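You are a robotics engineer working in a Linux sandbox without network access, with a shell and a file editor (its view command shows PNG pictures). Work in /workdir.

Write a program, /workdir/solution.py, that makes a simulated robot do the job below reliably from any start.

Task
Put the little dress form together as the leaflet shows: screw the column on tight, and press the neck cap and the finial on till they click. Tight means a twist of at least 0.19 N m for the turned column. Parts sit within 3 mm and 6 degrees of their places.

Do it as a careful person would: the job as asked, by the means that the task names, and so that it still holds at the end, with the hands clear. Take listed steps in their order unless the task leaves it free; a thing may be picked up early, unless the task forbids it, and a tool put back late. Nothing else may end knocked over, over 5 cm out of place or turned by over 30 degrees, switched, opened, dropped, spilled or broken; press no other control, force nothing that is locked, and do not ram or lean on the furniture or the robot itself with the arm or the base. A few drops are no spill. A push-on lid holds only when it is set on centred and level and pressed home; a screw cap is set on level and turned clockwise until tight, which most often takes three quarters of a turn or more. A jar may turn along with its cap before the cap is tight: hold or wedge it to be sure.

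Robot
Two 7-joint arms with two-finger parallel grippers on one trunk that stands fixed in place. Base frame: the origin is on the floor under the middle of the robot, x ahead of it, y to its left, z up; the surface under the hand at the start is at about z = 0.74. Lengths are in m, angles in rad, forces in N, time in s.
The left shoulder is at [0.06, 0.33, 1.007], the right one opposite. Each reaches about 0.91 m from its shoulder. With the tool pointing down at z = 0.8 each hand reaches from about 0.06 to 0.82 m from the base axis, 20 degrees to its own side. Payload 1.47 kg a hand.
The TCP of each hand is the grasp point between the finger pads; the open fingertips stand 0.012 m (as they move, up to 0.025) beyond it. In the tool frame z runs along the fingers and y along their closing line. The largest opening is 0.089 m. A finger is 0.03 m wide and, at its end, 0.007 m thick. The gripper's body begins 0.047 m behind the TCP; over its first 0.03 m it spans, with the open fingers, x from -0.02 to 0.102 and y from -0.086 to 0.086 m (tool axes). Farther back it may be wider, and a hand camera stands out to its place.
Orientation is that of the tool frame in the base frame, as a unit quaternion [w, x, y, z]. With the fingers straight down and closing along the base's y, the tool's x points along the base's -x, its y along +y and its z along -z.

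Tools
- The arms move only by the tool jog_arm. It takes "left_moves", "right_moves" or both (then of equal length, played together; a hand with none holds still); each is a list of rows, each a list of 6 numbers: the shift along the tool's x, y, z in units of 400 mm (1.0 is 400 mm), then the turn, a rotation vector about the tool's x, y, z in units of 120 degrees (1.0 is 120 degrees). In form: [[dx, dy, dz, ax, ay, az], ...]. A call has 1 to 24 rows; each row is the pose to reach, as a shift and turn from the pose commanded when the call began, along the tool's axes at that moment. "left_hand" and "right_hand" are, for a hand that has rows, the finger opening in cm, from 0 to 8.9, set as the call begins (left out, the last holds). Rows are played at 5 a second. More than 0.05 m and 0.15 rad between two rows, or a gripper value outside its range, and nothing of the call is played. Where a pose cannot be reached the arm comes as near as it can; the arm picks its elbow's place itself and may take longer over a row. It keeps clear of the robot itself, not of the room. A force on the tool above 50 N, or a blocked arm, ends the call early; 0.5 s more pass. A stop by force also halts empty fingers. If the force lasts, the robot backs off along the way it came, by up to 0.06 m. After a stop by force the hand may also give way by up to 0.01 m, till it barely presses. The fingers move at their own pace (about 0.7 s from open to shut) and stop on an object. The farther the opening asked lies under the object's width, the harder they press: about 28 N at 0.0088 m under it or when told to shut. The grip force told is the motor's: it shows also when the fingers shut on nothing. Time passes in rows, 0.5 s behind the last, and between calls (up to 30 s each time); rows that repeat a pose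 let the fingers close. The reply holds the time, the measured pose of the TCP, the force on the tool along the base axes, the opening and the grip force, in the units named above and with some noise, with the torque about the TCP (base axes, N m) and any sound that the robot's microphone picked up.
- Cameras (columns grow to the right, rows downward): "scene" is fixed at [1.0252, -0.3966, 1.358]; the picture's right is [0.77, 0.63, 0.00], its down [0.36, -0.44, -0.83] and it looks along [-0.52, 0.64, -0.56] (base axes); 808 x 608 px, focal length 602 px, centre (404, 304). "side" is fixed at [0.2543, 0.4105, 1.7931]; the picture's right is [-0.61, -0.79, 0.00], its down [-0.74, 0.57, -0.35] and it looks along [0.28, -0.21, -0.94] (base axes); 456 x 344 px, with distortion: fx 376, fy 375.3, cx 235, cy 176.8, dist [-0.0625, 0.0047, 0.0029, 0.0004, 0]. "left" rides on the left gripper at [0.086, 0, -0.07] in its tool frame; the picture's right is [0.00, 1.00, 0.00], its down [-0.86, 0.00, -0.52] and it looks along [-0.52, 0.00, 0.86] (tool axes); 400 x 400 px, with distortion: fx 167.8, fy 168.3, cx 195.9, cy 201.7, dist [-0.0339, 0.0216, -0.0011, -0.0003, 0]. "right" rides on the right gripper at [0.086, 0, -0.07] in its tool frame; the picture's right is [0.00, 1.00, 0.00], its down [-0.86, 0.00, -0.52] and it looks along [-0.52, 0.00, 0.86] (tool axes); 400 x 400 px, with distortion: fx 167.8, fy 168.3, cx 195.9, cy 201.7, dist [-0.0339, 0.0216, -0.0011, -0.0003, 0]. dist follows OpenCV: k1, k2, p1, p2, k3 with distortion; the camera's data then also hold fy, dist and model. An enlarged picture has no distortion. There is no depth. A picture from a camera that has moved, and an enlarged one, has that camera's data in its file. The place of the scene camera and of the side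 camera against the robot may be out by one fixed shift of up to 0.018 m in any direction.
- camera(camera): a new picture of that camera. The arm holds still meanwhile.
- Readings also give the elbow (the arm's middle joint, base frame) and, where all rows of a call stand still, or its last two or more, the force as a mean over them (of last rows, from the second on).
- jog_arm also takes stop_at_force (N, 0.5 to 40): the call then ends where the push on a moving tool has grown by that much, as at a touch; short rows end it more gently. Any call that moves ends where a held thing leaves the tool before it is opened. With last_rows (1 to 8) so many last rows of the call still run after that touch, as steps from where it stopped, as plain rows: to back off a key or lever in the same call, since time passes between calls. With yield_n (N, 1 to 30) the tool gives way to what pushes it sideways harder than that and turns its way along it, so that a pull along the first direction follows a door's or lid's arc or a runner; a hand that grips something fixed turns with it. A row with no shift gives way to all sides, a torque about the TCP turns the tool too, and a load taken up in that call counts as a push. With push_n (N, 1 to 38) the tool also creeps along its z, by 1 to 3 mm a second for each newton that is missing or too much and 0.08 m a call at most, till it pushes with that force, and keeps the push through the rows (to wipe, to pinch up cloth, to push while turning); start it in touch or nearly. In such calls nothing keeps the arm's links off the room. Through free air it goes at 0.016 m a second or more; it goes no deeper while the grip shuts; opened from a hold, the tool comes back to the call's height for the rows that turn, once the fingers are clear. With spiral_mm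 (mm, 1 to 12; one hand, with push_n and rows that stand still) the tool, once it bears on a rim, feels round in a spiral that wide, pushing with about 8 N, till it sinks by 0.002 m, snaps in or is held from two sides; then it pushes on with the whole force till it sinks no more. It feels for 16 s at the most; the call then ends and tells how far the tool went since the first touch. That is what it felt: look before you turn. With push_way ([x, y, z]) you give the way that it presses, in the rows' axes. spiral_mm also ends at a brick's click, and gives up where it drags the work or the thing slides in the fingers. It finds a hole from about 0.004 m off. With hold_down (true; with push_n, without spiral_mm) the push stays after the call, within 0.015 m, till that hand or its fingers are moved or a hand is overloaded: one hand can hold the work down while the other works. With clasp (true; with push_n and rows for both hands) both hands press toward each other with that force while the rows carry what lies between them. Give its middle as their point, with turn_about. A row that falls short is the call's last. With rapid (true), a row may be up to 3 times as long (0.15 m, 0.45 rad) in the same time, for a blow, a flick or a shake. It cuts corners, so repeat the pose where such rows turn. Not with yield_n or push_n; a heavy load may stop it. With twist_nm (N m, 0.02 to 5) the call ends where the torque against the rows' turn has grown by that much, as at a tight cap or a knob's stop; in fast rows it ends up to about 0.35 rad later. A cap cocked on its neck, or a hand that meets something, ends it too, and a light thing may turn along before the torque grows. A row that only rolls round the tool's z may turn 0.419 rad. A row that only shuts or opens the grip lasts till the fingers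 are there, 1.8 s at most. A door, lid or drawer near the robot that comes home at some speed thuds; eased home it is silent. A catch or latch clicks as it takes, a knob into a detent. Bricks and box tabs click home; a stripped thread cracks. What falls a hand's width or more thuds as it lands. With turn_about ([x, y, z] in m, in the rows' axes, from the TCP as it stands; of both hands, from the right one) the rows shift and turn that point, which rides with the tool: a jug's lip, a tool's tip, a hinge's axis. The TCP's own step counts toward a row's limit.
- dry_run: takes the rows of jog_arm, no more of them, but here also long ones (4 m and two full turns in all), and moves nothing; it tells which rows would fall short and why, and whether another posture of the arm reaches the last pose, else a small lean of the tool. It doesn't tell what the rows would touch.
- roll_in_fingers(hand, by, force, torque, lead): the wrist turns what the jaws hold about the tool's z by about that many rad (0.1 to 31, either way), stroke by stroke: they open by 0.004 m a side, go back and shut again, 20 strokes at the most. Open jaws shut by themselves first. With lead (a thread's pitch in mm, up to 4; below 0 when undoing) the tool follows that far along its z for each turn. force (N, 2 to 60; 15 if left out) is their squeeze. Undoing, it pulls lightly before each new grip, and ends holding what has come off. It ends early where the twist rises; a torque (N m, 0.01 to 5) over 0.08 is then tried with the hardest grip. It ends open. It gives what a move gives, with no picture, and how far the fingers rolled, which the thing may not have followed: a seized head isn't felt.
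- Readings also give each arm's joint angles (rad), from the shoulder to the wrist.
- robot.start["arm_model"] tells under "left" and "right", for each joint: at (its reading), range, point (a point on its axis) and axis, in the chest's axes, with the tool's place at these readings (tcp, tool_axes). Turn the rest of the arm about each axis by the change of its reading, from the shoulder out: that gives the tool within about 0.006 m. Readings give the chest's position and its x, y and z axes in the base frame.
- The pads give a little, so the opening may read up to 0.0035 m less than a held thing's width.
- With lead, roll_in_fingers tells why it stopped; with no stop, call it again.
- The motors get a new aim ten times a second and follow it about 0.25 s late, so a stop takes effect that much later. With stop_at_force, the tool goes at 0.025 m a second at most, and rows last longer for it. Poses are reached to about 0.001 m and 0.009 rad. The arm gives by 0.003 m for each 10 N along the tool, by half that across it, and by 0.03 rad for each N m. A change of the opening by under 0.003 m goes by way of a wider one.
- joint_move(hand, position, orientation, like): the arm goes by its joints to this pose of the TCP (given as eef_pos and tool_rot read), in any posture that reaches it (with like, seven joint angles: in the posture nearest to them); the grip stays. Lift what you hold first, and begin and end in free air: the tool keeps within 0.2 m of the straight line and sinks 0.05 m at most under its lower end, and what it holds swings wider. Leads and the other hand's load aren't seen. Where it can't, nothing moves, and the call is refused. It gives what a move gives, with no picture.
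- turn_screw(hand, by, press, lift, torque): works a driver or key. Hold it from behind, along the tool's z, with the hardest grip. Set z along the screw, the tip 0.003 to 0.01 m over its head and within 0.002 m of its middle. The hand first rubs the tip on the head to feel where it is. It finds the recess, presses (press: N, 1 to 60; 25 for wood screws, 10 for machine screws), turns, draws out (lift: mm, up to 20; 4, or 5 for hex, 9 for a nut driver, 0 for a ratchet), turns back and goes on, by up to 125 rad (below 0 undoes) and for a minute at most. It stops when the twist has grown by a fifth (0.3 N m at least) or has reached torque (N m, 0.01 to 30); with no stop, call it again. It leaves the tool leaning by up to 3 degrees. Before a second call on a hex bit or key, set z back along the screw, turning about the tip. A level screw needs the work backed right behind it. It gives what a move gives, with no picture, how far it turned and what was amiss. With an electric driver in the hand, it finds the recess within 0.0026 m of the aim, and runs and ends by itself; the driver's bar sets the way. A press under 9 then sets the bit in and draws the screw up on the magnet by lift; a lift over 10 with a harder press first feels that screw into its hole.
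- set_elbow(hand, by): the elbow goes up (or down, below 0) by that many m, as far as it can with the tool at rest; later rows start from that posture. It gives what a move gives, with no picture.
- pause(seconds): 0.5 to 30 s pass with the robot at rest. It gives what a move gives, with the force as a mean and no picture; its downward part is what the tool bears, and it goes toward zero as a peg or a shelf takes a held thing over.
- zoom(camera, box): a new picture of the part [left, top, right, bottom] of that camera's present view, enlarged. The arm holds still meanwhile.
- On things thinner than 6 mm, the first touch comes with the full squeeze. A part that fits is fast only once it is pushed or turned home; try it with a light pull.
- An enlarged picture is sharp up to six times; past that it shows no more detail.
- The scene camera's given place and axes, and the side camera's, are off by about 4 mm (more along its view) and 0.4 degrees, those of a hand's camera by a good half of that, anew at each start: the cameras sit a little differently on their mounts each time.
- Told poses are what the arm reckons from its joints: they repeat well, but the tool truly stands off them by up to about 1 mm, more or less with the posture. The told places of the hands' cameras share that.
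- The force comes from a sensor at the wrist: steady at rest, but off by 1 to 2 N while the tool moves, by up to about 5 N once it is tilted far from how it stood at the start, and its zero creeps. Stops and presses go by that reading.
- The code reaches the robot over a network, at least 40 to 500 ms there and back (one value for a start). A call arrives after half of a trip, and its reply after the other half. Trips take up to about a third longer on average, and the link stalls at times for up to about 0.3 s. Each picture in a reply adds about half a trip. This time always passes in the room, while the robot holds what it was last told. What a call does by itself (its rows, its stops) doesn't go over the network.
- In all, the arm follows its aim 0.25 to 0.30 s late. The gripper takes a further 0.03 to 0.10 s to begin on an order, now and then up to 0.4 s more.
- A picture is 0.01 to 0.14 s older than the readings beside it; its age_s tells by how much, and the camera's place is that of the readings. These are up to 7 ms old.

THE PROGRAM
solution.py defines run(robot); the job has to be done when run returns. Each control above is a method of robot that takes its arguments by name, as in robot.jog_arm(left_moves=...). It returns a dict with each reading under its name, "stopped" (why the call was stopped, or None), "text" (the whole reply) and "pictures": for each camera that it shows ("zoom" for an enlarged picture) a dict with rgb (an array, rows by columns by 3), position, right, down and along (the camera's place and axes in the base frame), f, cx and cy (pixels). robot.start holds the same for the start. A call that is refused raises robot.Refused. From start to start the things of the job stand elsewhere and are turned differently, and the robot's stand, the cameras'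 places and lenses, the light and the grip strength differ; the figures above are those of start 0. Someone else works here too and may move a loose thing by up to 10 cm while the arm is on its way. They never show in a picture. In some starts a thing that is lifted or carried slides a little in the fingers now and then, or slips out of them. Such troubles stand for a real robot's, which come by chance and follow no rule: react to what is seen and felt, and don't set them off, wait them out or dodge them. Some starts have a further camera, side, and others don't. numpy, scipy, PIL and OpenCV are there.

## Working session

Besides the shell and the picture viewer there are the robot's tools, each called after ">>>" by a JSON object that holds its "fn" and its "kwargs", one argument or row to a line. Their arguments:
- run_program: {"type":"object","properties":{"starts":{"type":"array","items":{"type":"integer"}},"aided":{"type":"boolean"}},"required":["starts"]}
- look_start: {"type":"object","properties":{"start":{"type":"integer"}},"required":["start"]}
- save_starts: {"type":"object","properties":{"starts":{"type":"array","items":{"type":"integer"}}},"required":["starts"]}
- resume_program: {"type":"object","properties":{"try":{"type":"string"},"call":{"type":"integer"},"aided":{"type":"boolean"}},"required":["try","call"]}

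Start 0 reads:
t: 0.0
left_eef_pos: [0.2125, 0.5804, 1.0877]
left_tool_rot: [0.0, 0.0, 1.0, -0.001]
left_wrist_force: [0.0, 0.0, 0.0]
left_wrist_torque: [0.0, 0.0, 0.0]
left_grip_width: 0.0888
left_finger_force: 0.0
left_joint angles: [-1.822, -0.759, 0.51, 2.231, 0.344, 1.604, 1.716]
left_elbow: [0.127, 0.173, 1.2509]
right_eef_pos: [0.4624, -0.0213, 1.0293]
right_tool_rot: [0.0, 0.0, 1.0, 0.0]
right_wrist_force: [0.0, 0.0, 0.0]
right_wrist_torque: [0.0, 0.0, 0.0]
right_grip_width: 0.0888
right_finger_force: 0.1
right_joint angles: [0.548, 0.096, 0.112, 1.747, -0.01, 1.297, -2.478]
right_elbow: [0.1251, -0.2831, 1.294]
chest position: [-0.0002, 0.0002, 1.007]
chest axes: [[1.0, 0.0, 0.0], [0.0, 1.0, 0.0], [0.0, 0.0, 1.0]]
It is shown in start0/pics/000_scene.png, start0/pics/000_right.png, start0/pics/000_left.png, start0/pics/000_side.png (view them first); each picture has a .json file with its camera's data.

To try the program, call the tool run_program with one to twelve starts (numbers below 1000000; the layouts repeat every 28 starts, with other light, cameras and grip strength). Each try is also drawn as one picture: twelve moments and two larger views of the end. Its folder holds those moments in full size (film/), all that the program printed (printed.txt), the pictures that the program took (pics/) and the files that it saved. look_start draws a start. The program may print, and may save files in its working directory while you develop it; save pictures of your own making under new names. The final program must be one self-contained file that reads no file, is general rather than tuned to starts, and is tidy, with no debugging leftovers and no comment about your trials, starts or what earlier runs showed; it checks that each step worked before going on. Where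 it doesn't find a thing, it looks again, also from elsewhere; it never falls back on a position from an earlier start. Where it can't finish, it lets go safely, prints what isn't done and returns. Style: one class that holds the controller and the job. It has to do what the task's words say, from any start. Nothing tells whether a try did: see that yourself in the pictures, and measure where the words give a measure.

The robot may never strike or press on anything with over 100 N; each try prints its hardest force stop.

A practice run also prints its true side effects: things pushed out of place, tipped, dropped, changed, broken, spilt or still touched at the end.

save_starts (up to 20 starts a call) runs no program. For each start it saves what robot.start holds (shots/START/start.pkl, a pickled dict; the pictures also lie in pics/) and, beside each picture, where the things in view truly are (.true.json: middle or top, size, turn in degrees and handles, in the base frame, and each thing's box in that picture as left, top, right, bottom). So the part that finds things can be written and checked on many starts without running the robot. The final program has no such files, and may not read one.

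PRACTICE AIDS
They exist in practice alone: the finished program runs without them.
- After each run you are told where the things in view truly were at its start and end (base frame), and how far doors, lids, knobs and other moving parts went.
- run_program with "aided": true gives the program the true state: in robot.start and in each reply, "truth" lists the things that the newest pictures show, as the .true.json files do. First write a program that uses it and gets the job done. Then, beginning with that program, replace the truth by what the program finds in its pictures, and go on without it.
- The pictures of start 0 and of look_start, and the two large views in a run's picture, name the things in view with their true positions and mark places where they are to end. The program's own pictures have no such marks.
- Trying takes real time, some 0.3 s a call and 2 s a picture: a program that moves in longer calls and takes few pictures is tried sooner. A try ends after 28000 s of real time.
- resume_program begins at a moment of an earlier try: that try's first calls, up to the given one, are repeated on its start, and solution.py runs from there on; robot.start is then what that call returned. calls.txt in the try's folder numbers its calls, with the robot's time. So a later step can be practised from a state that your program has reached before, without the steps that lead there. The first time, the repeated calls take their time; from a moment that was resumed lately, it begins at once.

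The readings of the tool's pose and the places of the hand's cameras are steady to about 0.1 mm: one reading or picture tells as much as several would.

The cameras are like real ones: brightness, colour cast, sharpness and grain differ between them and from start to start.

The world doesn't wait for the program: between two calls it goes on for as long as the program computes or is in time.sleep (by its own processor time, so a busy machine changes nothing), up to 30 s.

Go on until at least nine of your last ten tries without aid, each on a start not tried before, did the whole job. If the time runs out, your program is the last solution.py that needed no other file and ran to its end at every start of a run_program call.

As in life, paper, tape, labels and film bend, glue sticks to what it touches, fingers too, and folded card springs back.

```bash
cd /workdir; ls -laR . | head -50; cat start0/pics/*.json; nproc; free -g; python3 -V; python3 -c "import cv2, scipy, numpy; print(cv2.__version__, scipy.__version__, numpy.__version__)"
```

```text
.:
total 16
drwxr-xr-x  4 agent agent 4096 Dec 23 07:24 .
drwxr-xr-x 22 root  root  4096 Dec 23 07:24 ..
drwxr-xr-x  2 agent agent 4096 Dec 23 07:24 pics
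drwxr-xr-x  3 agent agent 4096 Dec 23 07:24 start0

./pics:
total 8
drwxr-xr-x 2 agent agent 4096 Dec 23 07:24 .
drwxr-xr-x 4 agent agent 4096 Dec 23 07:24 ..

./start0:
total 12
drwxr-xr-x 3 agent agent 4096 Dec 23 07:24 .
drwxr-xr-x 4 agent agent 4096 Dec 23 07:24 ..
drwxr-xr-x 2 agent agent 4096 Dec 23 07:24 pics

./start0/pics:
total 1452
drwxr-xr-x 2 agent agent   4096 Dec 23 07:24 .
drwxr-xr-x 3 agent agent   4096 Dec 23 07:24 ..
-rw-r--r-- 1 agent agent    275 Jan  1  1970 000_left.json
-rw-r--r-- 1 agent agent 242495 Jan  1  1970 000_left.png
-rw-r--r-- 1 agent agent    278 Jan  1  1970 000_right.json
-rw-r--r-- 1 agent agent 267647 Jan  1  1970 000_right.png
-rw-r--r-- 1 agent agent    193 Jan  1  1970 000_scene.json
-rw-r--r-- 1 agent agent 668322 Jan  1  1970 000_scene.png
-rw-r--r-- 1 agent agent    277 Jan  1  1970 000_side.json
-rw-r--r-- 1 agent agent 273098 Jan  1  1970 000_side.png
{"position": [0.1286, 0.5814, 1.1585], "right": [-0.0001, 1.0, -0.0026], "down": [0.856, 0.0014, 0.5171], "along": [0.5171, -0.0022, -0.856], "f": 167.8, "cx": 195.9, "cy": 201.7, "fy": 168.3, "dist": [-0.0339, 0.0216, -0.0011, -0.0003, 0], "model": "radial", "age_s": 0.119}{"position": [0.3761, -0.0211, 1.1004], "right": [0.0004, 1.0, -0.0002], "down": [0.8558, -0.0003, 0.5173], "along": [0.5173, -0.0003, -0.8558], "f": 167.8, "cx": 195.9, "cy": 201.7, "fy": 168.3, "dist": [-0.0339, 0.0216, -0.0011, -0.0003, 0], "model": "radial", "age_s": 0.109}{"position": [1.0252, -0.3966, 1.358], "right": [0.774, 0.6332, 0.0], "down": [0.357, -0.4364, -0.8259], "along": [-0.523, 0.6393, -0.5638], "f": 602.1, "cx": 404.0, "cy": 304.0, "age_s": 0.09}{"position": [0.2543, 0.4105, 1.7931], "right": [-0.6084, -0.7937, 0.0], "down": [-0.7442, 0.5704, -0.3476], "along": [0.2759, -0.2115, -0.9376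], "f": 376.0, "cx": 235.0, "cy": 176.8, "fy": 375.3, "dist": [-0.0625, 0.0047, 0.0029, 0.0004, 0], "model": "radial", "age_s": 0.116}2
               total        used        free      shared  buff/cache   available
Mem:               3           0           3           0           0           3
Swap:              0           0           0
Python 3.13.15
4.12.0 1.16.1 2.3.5
```

View /workdir/start0/pics/000_scene.png

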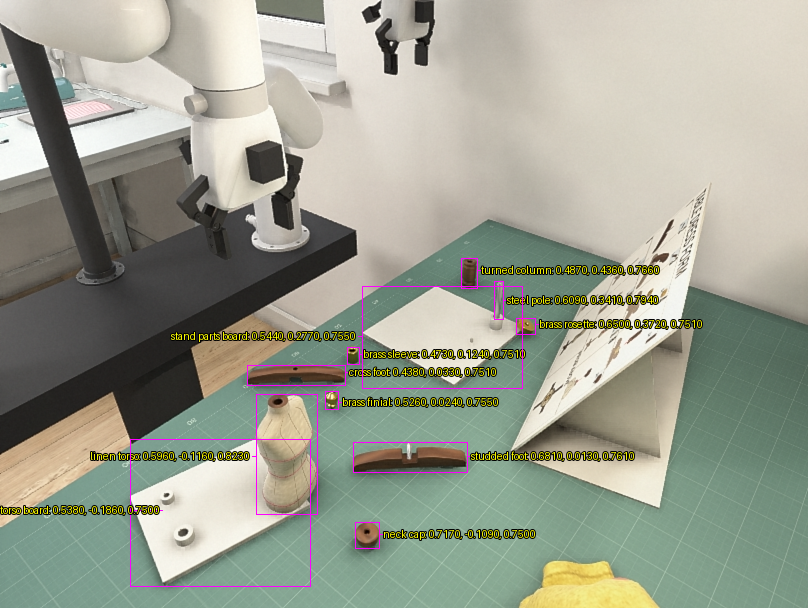

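View /workdir/start0/pics/000_right.png

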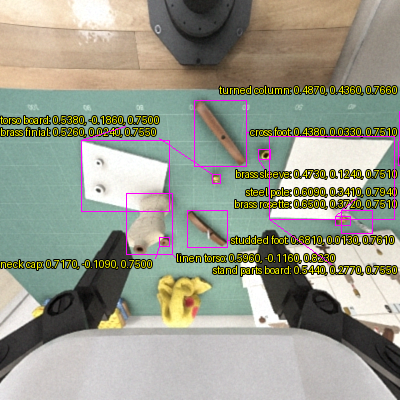

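View /workdir/start0/pics/000_left.png

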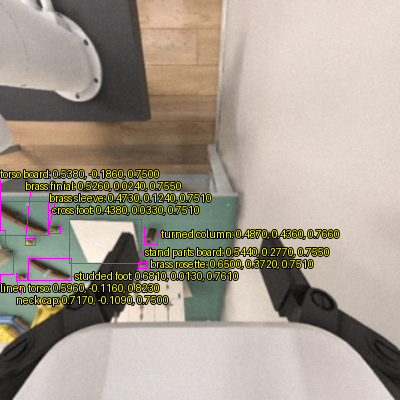

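View /workdir/start0/pics/000_side.png

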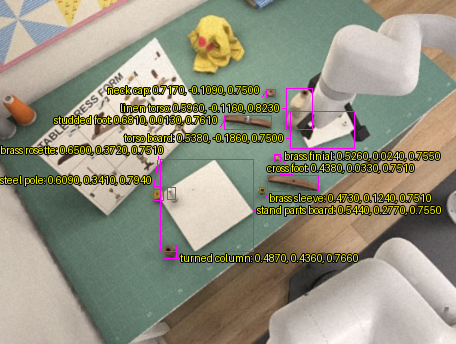

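```bash
cd /workdir; cat > solution.py <<'EOF'
import numpy as np
from PIL import Image
def run(robot):
    s = robot.start
    for k, v in s.items():
        if k != 'pictures':
            print(k, v)
    print({k: {a: (b if a != 'rgb' else b.shape) for a, b in v.items()} for k, v in s['pictures'].items()})
    print([m for m in dir(robot) if not m.startswith('__')])
    for cam, box in [('side', [20, 30, 220, 230]), ('side', [20, 80, 130, 190]), ('side', [80, 40, 190, 150]), ('side', [60, 110, 170, 220]),('scene', [490, 170, 730, 470]), ('right', [260, 220, 400, 360])]:
        r = robot.zoom(camera=cam, box=box)
        print(r['text'])
        print({k: {a: (b if a != 'rgb' else b.shape) for a, b in v.items()} for k, v in r['pictures'].items()})
EOF
```

```text
(no output)
```

>>> {"fn": "run_program", "kwargs": {
  "starts": [0],
  "aided": true
}}

```text
start 0: the program ran to its end; ended at 1 s after 6 calls; force stops 0; side effects: none; picture: runs/001_start0/film.png
truly, at the start (base frame, m): studded foot middle [0.681, 0.013, 0.761], turned 43.0 degrees; cross foot middle [0.438, 0.033, 0.751], turned -139.0 degrees; brass rosette middle [0.65, 0.372, 0.751], turned -21.0 degrees; steel pole middle [0.609, 0.341, 0.794], turned -92.0 degrees; brass sleeve middle [0.473, 0.124, 0.751], turned 74.0 degrees; linen torso middle [0.596, -0.116, 0.823], turned 106.0 degrees; turned column middle [0.487, 0.436, 0.766], turned 79.0 degrees; neck cap middle [0.717, -0.109, 0.75], turned -139.0 degrees; brass finial middle [0.526, 0.024, 0.755], turned 125.0 degrees; torso board middle [0.538, -0.186, 0.75], turned -106.0 degrees; stand parts board middle [0.544, 0.277, 0.755], turned -92.0 degrees
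truly, at the end (base frame, m): studded foot middle [0.681, 0.013, 0.761], turned 43.0 degrees; cross foot middle [0.438, 0.033, 0.751], turned -139.0 degrees; brass rosette middle [0.65, 0.372, 0.751], turned -21.0 degrees; steel pole middle [0.609, 0.341, 0.794], turned -92.0 degrees; brass sleeve middle [0.473, 0.124, 0.751], turned 74.0 degrees; linen torso middle [0.596, -0.116, 0.823], turned 106.0 degrees; turned column middle [0.487, 0.436, 0.766], turned 79.0 degrees; neck cap middle [0.717, -0.109, 0.75], turned -139.0 degrees; brass finial middle [0.526, 0.024, 0.755], turned 125.0 degrees; torso board middle [0.538, -0.186, 0.75], turned -106.0 degrees; stand parts board middle [0.544, 0.277, 0.755], turned -92.0 degrees
ray([ 0.5171, -0.0022, -0.856 ]), 'f': 167.8, 'cx': 195.9, 'cy': 201.7, 'fy': 168.3, 'dist': array([-0.0339,  0.0216, -0.0011, -0.0003,  0.    ]), 'model': 'radial', 'age_s': 0.119, 'rgb': (400, 400, 3)}, 'side': {'position': array([0.2543, 0.4105, 1.7931]), 'right': array([-0.6084, -0.7937,  0.    ]), 'down': array([-0.7442,  0.5704, -0.3476]), 'along': array([ 0.2759, -0.2115, -0.9376]), 'f': 376.0, 'cx': 235.0, 'cy': 176.8, 'fy': 375.3, 'dist': array([-0.0625,  0.0047,  0.0029,  0.0004,  0.    ]), 'model': 'radial', 'age_s': 0.116, 'rgb': (344, 456, 3)}}
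['Refused', '_answer', '_n', 'start']
1.68 times; it has an f, cx and cy of its own
{'zoom': {'position': array([0.2543, 0.4105, 1.7931]), 'right': array([-0.6084, -0.7937,  0.    ]), 'down': array([-0.7442,  0.5704, -0.3476]), 'along': array([ 0.2759, -0.2115, -0.9376]), 'f': 630.2, 'cx': 414.5, 'cy': 256.1, 'age_s': 0.103, 'rgb': (347, 456, 3)}}
3.06 times; it has an f, cx and cy of its own
{'zoom': {'position': array([0.2543, 0.4105, 1.7931]), 'right': array([-0.6084, -0.7937,  0.    ]), 'down': array([-0.7442,  0.5704, -0.3476]), 'along': array([ 0.2759, -0.2115, -0.9376]), 'f': 1150.1, 'cx': 727.5, 'cy': 306.3, 'age_s': 0.117, 'rgb': (347, 456, 3)}}
3.05 times; it has an f, cx and cy of its own
{'zoom': {'position': array([0.2543, 0.4105, 1.7931]), 'right': array([-0.6084, -0.7937,  0.    ]), 'down': array([-0.7442,  0.5704, -0.3476]), 'along': array([ 0.2759, -0.2115, -0.9376]), 'f': 1148.3, 'cx': 538.8, 'cy': 428.9, 'age_s': 0.107, 'rgb': (347, 456, 3)}}
3.10 times; it has an f, cx and cy of its own
{'zoom': {'position': array([0.2543, 0.4105, 1.7931]), 'right': array([-0.6084, -0.7937,  0.    ]), 'down': array([-0.7442,  0.5704, -0.3476]), 'along': array([ 0.2759, -0.2115, -0.9376]), 'f': 1164.4, 'cx': 604.5, 'cy': 211.6, 'age_s': 0.111, 'rgb': (347, 456, 3)}}
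2.03 times; it has an f, cx and cy of its own
{'zoom': {'position': array([ 1.0252, -0.3966,  1.358 ]), 'right': array([0.774 , 0.6332, 0.    ]), 'down': array([ 0.357 , -0.4364, -0.8259]), 'along': array([-0.523 ,  0.6393, -0.5638]), 'f': 1220.2, 'cx': -10.8, 'cy': 271.6, 'age_s': 0.099, 'rgb': (608, 808, 3)}}
2.82 times; it has an f, cx and cy of its own
{'zoom': {'position': array([ 0.3761, -0.0212,  1.1004]), 'right': array([ 4.e-04,  1.e+00, -2.e-04]), 'down': array([ 8.558e-01, -3.000e-04,  5.172e-01]), 'along': array([ 5.172e-01, -4.000e-04, -8.558e-01]), 'f': 473.2, 'cx': -179.8, 'cy': -52.0, 'age_s': 0.105, 'rgb': (400, 400, 3)}}
```

>>> {"fn": "save_starts", "kwargs": {
  "starts": [0,1,2,3,4,5,6,7,8,9,10,11,12,13]
}}

```text
shots/0: start.pkl, pics/000_scene.true.json, pics/000_right.true.json, pics/000_left.true.json, pics/000_side.true.json
shots/1: start.pkl, pics/000_scene.true.json, pics/000_right.true.json, pics/000_left.true.json, pics/000_side.true.json
shots/2: start.pkl, pics/000_scene.true.json, pics/000_right.true.json, pics/000_left.true.json, pics/000_side.true.json
shots/3: start.pkl, pics/000_scene.true.json, pics/000_right.true.json, pics/000_left.true.json, pics/000_side.true.json
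shots/4: start.pkl, pics/000_scene.true.json, pics/000_right.true.json, pics/000_left.true.json, pics/000_side.true.json
shots/5: start.pkl, pics/000_scene.true.json, pics/000_right.true.json, pics/000_left.true.json, pics/000_side.true.json
shots/6: start.pkl, pics/000_scene.true.json, pics/000_right.true.json, pics/000_left.true.json, pics/000_side.true.json
shots/7: start.pkl, pics/000_scene.true.json, pics/000_right.true.json, pics/000_left.true.json, pics/000_side.true.json
shots/8: start.pkl, pics/000_scene.true.json, pics/000_right.true.json, pics/000_left.true.json, pics/000_side.true.json
shots/9: start.pkl, pics/000_scene.true.json, pics/000_right.true.json, pics/000_left.true.json, pics/000_side.true.json
shots/10: start.pkl, pics/000_scene.true.json, pics/000_right.true.json, pics/000_left.true.json, pics/000_side.true.json
shots/11: start.pkl, pics/000_scene.true.json, pics/000_right.true.json, pics/000_left.true.json, pics/000_side.true.json
shots/12: start.pkl, pics/000_scene.true.json, pics/000_right.true.json, pics/000_left.true.json, pics/000_side.true.json
shots/13: start.pkl, pics/000_scene.true.json, pics/000_right.true.json, pics/000_left.true.json, pics/000_side.true.json
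```

```bash
cd /workdir; ls -R runs/001_start0 | head -60; cat runs/001_start0/printed.txt | head -80; cat runs/001_start0/calls.txt; cat shots/0/pics/000_scene.true.json
```

```text
runs/001_start0:
calls.txt
film
film.png
pics
printed.txt
solution.py

runs/001_start0/film:
00_0s.png
01_0s.png
02_0s.png
03_0s.png
04_0s.png
05_0s.png
06_1s.png
07_1s.png
08_1s.png
09_1s.png
10_1s.png
11_1s.png

runs/001_start0/pics:
000_left.json
000_left.png
000_right.json
000_right.png
000_scene.json
000_scene.png
000_side.json
000_side.png
001_zoom.json
001_zoom.png
002_zoom.json
002_zoom.png
003_zoom.json
003_zoom.png
004_zoom.json
004_zoom.png
005_zoom.json
005_zoom.png
006_zoom.json
006_zoom.png
stopped None
text t: 0.0
left_eef_pos: [0.2125, 0.5804, 1.0877]
left_tool_rot: [0.0, 0.0, 1.0, -0.001]
left_wrist_force: [0.0, 0.0, 0.0]
left_wrist_torque: [0.0, 0.0, 0.0]
left_grip_width: 0.0888
left_finger_force: 0.0
left_joint angles: [-1.822, -0.759, 0.51, 2.231, 0.344, 1.604, 1.716]
left_elbow: [0.127, 0.173, 1.2509]
right_eef_pos: [0.4624, -0.0213, 1.0293]
right_tool_rot: [0.0, 0.0, 1.0, 0.0]
right_wrist_force: [0.0, 0.0, 0.0]
right_wrist_torque: [0.0, 0.0, 0.0]
right_grip_width: 0.0888
right_finger_force: 0.1
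right_joint angles: [0.548, 0.096, 0.112, 1.747, -0.01, 1.297, -2.478]
right_elbow: [0.1251, -0.2831, 1.294]
chest position: [-0.0002, 0.0002, 1.007]
chest axes: [[1.0, 0.0, 0.0], [0.0, 1.0, 0.0], [0.0, 0.0, 1.0]]
t 0.0
left_eef_pos [0.2125, 0.5804, 1.0877]
left_tool_rot [0.0, 0.0, 1.0, -0.001]
left_wrist_force [0.0, 0.0, 0.0]
left_wrist_torque [0.0, 0.0, 0.0]
left_grip_width 0.0888
left_finger_force 0.0
left_joint angles [-1.822, -0.759, 0.51, 2.231, 0.344, 1.604, 1.716]
left_elbow [0.127, 0.173, 1.2509]
right_eef_pos [0.4624, -0.0213, 1.0293]
right_tool_rot [0.0, 0.0, 1.0, 0.0]
right_wrist_force [0.0, 0.0, 0.0]
right_wrist_torque [0.0, 0.0, 0.0]
right_grip_width 0.0888
right_finger_force 0.1
right_joint angles [0.548, 0.096, 0.112, 1.747, -0.01, 1.297, -2.478]
right_elbow [0.1251, -0.2831, 1.294]
chest position [-0.0002, 0.0002, 1.007]
chest axes [[1.0, 0.0, 0.0], [0.0, 1.0, 0.0], [0.0, 0.0, 1.0]]
truth [{'name': 'studded foot', 'centre': [0.681, 0.013, 0.761], 'size': [0.15, 0.018, 0.042], 'yaw': 43.0, 'tilt': 0, 'foot_top_z': [0.74, 0.781]}, {'name': 'cross foot', 'centre': [0.438, 0.033, 0.751], 'size': [0.15, 0.018, 0.023], 'yaw': -139.0, 'tilt': 0, 'foot_top_z': [0.74, 0.763]}, {'name': 'brass rosette', 'centre': [0.65, 0.372, 0.751], 'size': [0.032, 0.032, 0.009], 'yaw': -21.0, 'tilt': 26, 'foot_top_z': [0.737, 0.765]}, {'name': 'steel pole', 'centre': [0.609, 0.341, 0.794], 'size': [0.01, 0.01, 0.092], 'yaw': -92.0, 'tilt': 0, 'foot_top_z': [0.748, 0.84]}, {'name': 'brass sleeve', 'centre': [0.473, 0.124, 0.751], 'size': [0.018, 0.018, 0.022], 'yaw': 74.0, 'tilt': 0, 'foot_top_z': [0.74, 0.762]}, {'name': 'linen torso', 'centre': [0.596, -0.116, 0.823], 'size': [0.077, 0.059, 0.15], 'yaw': 106.0, 'tilt': 0, 'foot_top_z': [0.748, 0.898]}, {'name': 'turned column',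 'centre': [0.487, 0.436, 0.766], 'size': [0.027, 0.027, 0.052], 'yaw': 79.0, 'tilt': 0, 'foot_top_z': [0.74, 0.792]}, {'name': 'neck cap', 'centre': [0.717, -0.109, 0.75], 'size': [0.028, 0.028, 0.021], 'yaw': -139.0, 'tilt': 0, 'foot_top_z': [0.74, 0.761]}, {'name': 'brass finial', 'centre': [0.526, 0.024, 0.755], 'size': [0.018, 0.018, 0.03], 'yaw': 125.0, 'tilt': 0, 'foot_top_z': [0.74, 0.771]}, {'name': 'torso board', 'centre': [0.538, -0.186, 0.75], 'size': [0.18, 0.14, 0.02], 'yaw': -106.0, 'tilt': 0, 'foot_top_z': [0.74, 0.76]}, {'name': 'stand parts board', 'centre': [0.544, 0.277, 0.755], 'size': [0.2, 0.2, 0.03], 'yaw': -92.0, 'tilt': 0, 'foot_top_z': [0.74, 0.77]}]
arm_model {'left': {'at': [-1.8223, -0.75992, 0.50911, 2.23053, 0.34331, 1.60378, 1.71548], 'range': [[-3.05433, 3.05433], [-2.02458, 2.05949], [-3.05433, 3.05433], [-0.05236, 3.15905], [-3.05433, 3.05433], [-1.65806, 3.10669], [-3.05433, 3.05433]], 'point': [[0.06, 0.33, 0.0], [0.06, 0.33, 0.0], [0.1102, 0.1345, 0.2124], [0.1267, 0.1731, 0.244], [0.2014, 0.5059, 0.3275], [0.2014, 0.5059, 0.3275], [0.2123, 0.5809, 0.2304]], 'axis': [[0.0, 0.0, -1.0], [-0.9686, -0.2488, 0.0], [-0.1714, 0.6672, -0.7249], [-0.9336, 0.125, 0.3358], [-0.1436, -0.9892, -0.0309], [-0.9896, 0.1437, -0.0006], [-0.0003, 0.0022, 1.0]], 'slides': [False, False, False, False, False, False, False], 'tcp': [0.2124, 0.5805, 0.0806], 'tool_axes': [[-1.0, -0.0004, -0.0003], [-0.0004, 1.0, -0.0022], [0.0003, -0.0022, -1.0]]}, 'right': {'at': [0.54873, 0.09634, 0.11135, 1.74795, -0.01117, 1.29748, -2.47889], 'range': [[-3.05433, 3.05433], [-2.02458, 2.05949], [-3.05433, 3.05433], [-0.05236, 3.15905], [-3.05433, 3.05433], [-1.65806, 3.10669], [-3.05433, 3.05433]], 'point': [[0.06, -0.33, 0.0], [0.06, -0.33, 0.0], [0.0841, -0.3153, 0.2916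], [0.1253, -0.2832, 0.2866], [0.4024, -0.0681, 0.2689], [0.4024, -0.0681, 0.2689], [0.4623, -0.0214, 0.172]], 'axis': [[0.0, 0.0, 1.0], [-0.5217, 0.8531, 0.0], [0.0821, 0.0502, 0.9954], [-0.6128, 0.7902, 0.0107], [0.7592, 0.5924, -0.2695], [-0.6152, 0.7884, -0.0001], [0.0004, 0.0002, -1.0]], 'slides': [False, False, False, False, False, False, False], 'tcp': [0.4624, -0.0213, 0.0222], 'tool_axes': [[-1.0, 0.0001, -0.0004], [0.0001, 1.0, 0.0002], [0.0004, 0.0002, -1.0]]}}
{'scene': {'position': array([ 1.0252, -0.3966,  1.358 ]), 'right': array([0.774 , 0.6332, 0.    ]), 'down': array([ 0.357 , -0.4364, -0.8259]), 'along': array([-0.523 ,  0.6393, -0.5638]), 'f': 602.1, 'cx': 404.0, 'cy': 304.0, 'age_s': 0.09, 'rgb': (608, 808, 3)}, 'right': {'position': array([ 0.3761, -0.0211,  1.1004]), 'right': array([ 4.e-04,  1.e+00, -2.e-04]), 'down': array([ 8.558e-01, -3.000e-04,  5.173e-01]), 'along': array([ 5.173e-01, -3.000e-04, -8.558e-01]), 'f': 167.8, 'cx': 195.9, 'cy': 201.7, 'fy': 168.3, 'dist': array([-0.0339,  0.0216, -0.0011, -0.0003,  0.    ]), 'model': 'radial', 'age_s': 0.109, 'rgb': (400, 400, 3)}, 'left': {'position': array([0.1286, 0.5814, 1.1585]), 'right': array([-1.0e-04,  1.0e+00, -2.6e-03]), 'down': array([0.856 , 0.0014, 0.5171]), 'along': array([ 0.5171, -0.0022, -0.856 ]), 'f': 167.8, 'cx': 195.9, 'cy': 201.7, 'fy': 168.3, 'dist': array([-0.0339,  0.0216, -0.0011, -0.0003,  0.    ]), 'model': 'radial', 'age_s': 0.119, 'rgb': (400, 400, 3)}, 'side': {'position': array([0.2543, 0.4105, 1.7931]), 'right': array([-0.6084, -0.7937,  0.    ]), 'down': array([-0.7442,  0.5704, -0.3476]), 'along': array([ 0.2759, -0.2115, -0.9376]), 'f': 376.0, 'cx': 235.0, 'cy': 176.8, 'fy': 375.3, 'dist': array([-0.0625,  0.0047,  0.0029,  0.0004,  0.    ]), 'model': 'radial',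 'age_s': 0.116, 'rgb': (344, 456, 3)}}
['Refused', '_answer', '_n', 'start']
1.68 times; it has an f, cx and cy of its own
{'zoom': {'position': array([0.2543, 0.4105, 1.7931]), 'right': array([-0.6084, -0.7937,  0.    ]), 'down': array([-0.7442,  0.5704, -0.3476]), 'along': array([ 0.2759, -0.2115, -0.9376]), 'f': 630.2, 'cx': 414.5, 'cy': 256.1, 'age_s': 0.103, 'rgb': (347, 456, 3)}}
3.06 times; it has an f, cx and cy of its own
{'zoom': {'position': array([0.2543, 0.4105, 1.7931]), 'right': array([-0.6084, -0.7937,  0.    ]), 'down': array([-0.7442,  0.5704, -0.3476]), 'along': array([ 0.2759, -0.2115, -0.9376]), 'f': 1150.1, 'cx': 727.5, 'cy': 306.3, 'age_s': 0.117, 'rgb': (347, 456, 3)}}
3.05 times; it has an f, cx and cy of its own
{'zoom': {'position': array([0.2543, 0.4105, 1.7931]), 'right': array([-0.6084, -0.7937,  0.    ]), 'down': array([-0.7442,  0.5704, -0.3476]), 'along': array([ 0.2759, -0.2115, -0.9376]), 'f': 1148.3, 'cx': 538.8, 'cy': 428.9, 'age_s': 0.107, 'rgb': (347, 456, 3)}}
3.10 times; it has an f, cx and cy of its own
{'zoom': {'position': array([0.2543, 0.4105, 1.7931]), 'right': array([-0.6084, -0.7937,  0.    ]), 'down': array([-0.7442,  0.5704, -0.3476]), 'along': array([ 0.2759, -0.2115, -0.9376]), 'f': 1164.4, 'cx': 604.5, 'cy': 211.6, 'age_s': 0.111, 'rgb': (347, 456, 3)}}
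2.03 times; it has an f, cx and cy of its own
{'zoom': {'position': array([ 1.0252, -0.3966,  1.358 ]), 'right': array([0.774 , 0.6332, 0.    ]), 'down': array([ 0.357 , -0.4364, -0.8259]), 'along': array([-0.523 ,  0.6393, -0.5638]), 'f': 1220.2, 'cx': -10.8, 'cy': 271.6, 'age_s': 0.099, 'rgb': (608, 808, 3)}}
2.82 times; it has an f, cx and cy of its own
{'zoom': {'position': array([ 0.3761, -0.0212,  1.1004]), 'right': array([ 4.e-04,  1.e+00, -2.e-04]), 'down': array([ 8.558e-01, -3.000e-04,  5.172e-01]), 'along': array([ 5.172e-01, -4.000e-04, -8.558e-01]), 'f': 473.2, 'cx': -179.8, 'cy': -52.0, 'age_s': 0.105, 'rgb': (400, 400, 3)}}
1 0.1 s zoom
2 0.3 s zoom
3 0.5 s zoom
4 0.7 s zoom
5 0.8 s zoom
6 1.1 s zoom
{"time_s": 0.0, "things": [{"name": "studded foot", "centre": [0.681, 0.013, 0.761], "size": [0.15, 0.018, 0.042], "yaw": 43.0, "tilt": 0, "foot_top_z": [0.74, 0.781], "box": [353, 442, 467, 472]}, {"name": "cross foot", "centre": [0.438, 0.033, 0.751], "size": [0.15, 0.018, 0.023], "yaw": -139.0, "tilt": 0, "foot_top_z": [0.74, 0.763], "box": [247, 365, 345, 385]}, {"name": "brass rosette", "centre": [0.65, 0.372, 0.751], "size": [0.032, 0.032, 0.009], "yaw": -21.0, "tilt": 26, "foot_top_z": [0.737, 0.765], "box": [516, 318, 535, 334]}, {"name": "steel pole", "centre": [0.609, 0.341, 0.794], "size": [0.01, 0.01, 0.092], "yaw": -92.0, "tilt": 0, "foot_top_z": [0.748, 0.84], "box": [494, 281, 503, 319]}, {"name": "brass sleeve", "centre": [0.473, 0.124, 0.751], "size": [0.018, 0.018, 0.022], "yaw": 74.0, "tilt": 0, "foot_top_z": [0.74, 0.762], "box": [347, 347, 359, 364]}, {"name": "linen torso", "centre": [0.596, -0.116, 0.823], "size": [0.077, 0.059, 0.15], "yaw": 106.0, "tilt": 0, "foot_top_z": [0.748, 0.898], "box": [256, 394, 317, 514]}, {"name": "turned column",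 "centre": [0.487, 0.436, 0.766], "size": [0.027, 0.027, 0.052], "yaw": 79.0, "tilt": 0, "foot_top_z": [0.74, 0.792], "box": [461, 258, 477, 288]}, {"name": "neck cap", "centre": [0.717, -0.109, 0.75], "size": [0.028, 0.028, 0.021], "yaw": -139.0, "tilt": 0, "foot_top_z": [0.74, 0.761], "box": [355, 522, 379, 548]}, {"name": "brass finial", "centre": [0.526, 0.024, 0.755], "size": [0.018, 0.018, 0.03], "yaw": 125.0, "tilt": 0, "foot_top_z": [0.74, 0.771], "box": [325, 391, 338, 409]}, {"name": "torso board", "centre": [0.538, -0.186, 0.75], "size": [0.18, 0.14, 0.02], "yaw": -106.0, "tilt": 0, "foot_top_z": [0.74, 0.76], "box": [130, 439, 310, 586]}, {"name": "stand parts board", "centre": [0.544, 0.277, 0.755], "size": [0.2, 0.2, 0.03], "yaw": -92.0, "tilt": 0, "foot_top_z": [0.74, 0.77], "box": [362, 286, 522, 388]}]}
```

View /workdir/runs/001_start0/pics/001_zoom.png

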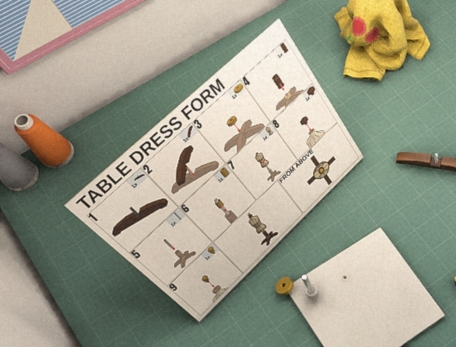

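View /workdir/runs/001_start0/pics/005_zoom.png

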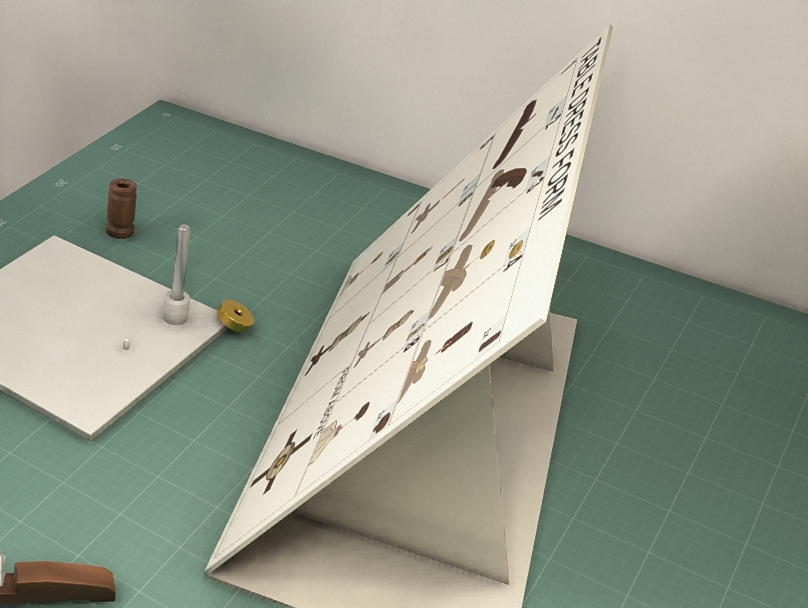

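```bash
cd /workdir; mkdir -p tmp; cat > mont.py <<'EOF'
import sys
from PIL import Image, ImageDraw
def mont(files, out, cols, scale=1.0, labels=None):
    ims=[Image.open(f).convert('RGB') if isinstance(f,str) else Image.fromarray(f) for f in files]
    ims=[i.resize((int(i.width*scale),int(i.height*scale)),Image.LANCZOS) for i in ims]
    w=max(i.width for i in ims); h=max(i.height for i in ims)
    rows=(len(ims)+cols-1)//cols
    M=Image.new('RGB',(w*cols,h*rows))
    d=ImageDraw.Draw(M)
    for k,i in enumerate(ims):
        M.paste(i,((k%cols)*w,(k//cols)*h))
        lab=labels[k] if labels else (files[k][-32:] if isinstance(files[k],str) else str(k))
        d.text(((k%cols)*w+3,(k//cols)*h+2),lab,fill=(255,0,255))
    M.save(out)
if __name__=='__main__':
    mont(sys.argv[4:],sys.argv[1],int(sys.argv[2]),float(sys.argv[3]))
EOF
python3 mont.py tmp/m.png 3 0.75 shots/{1,2,3,4,5,6}/pics/000_scene.png; python3 mont.py tmp/m2.png 3 0.75 shots/{7,8,9,10,11,12}/pics/000_scene.png
```

```text
(no output)
```

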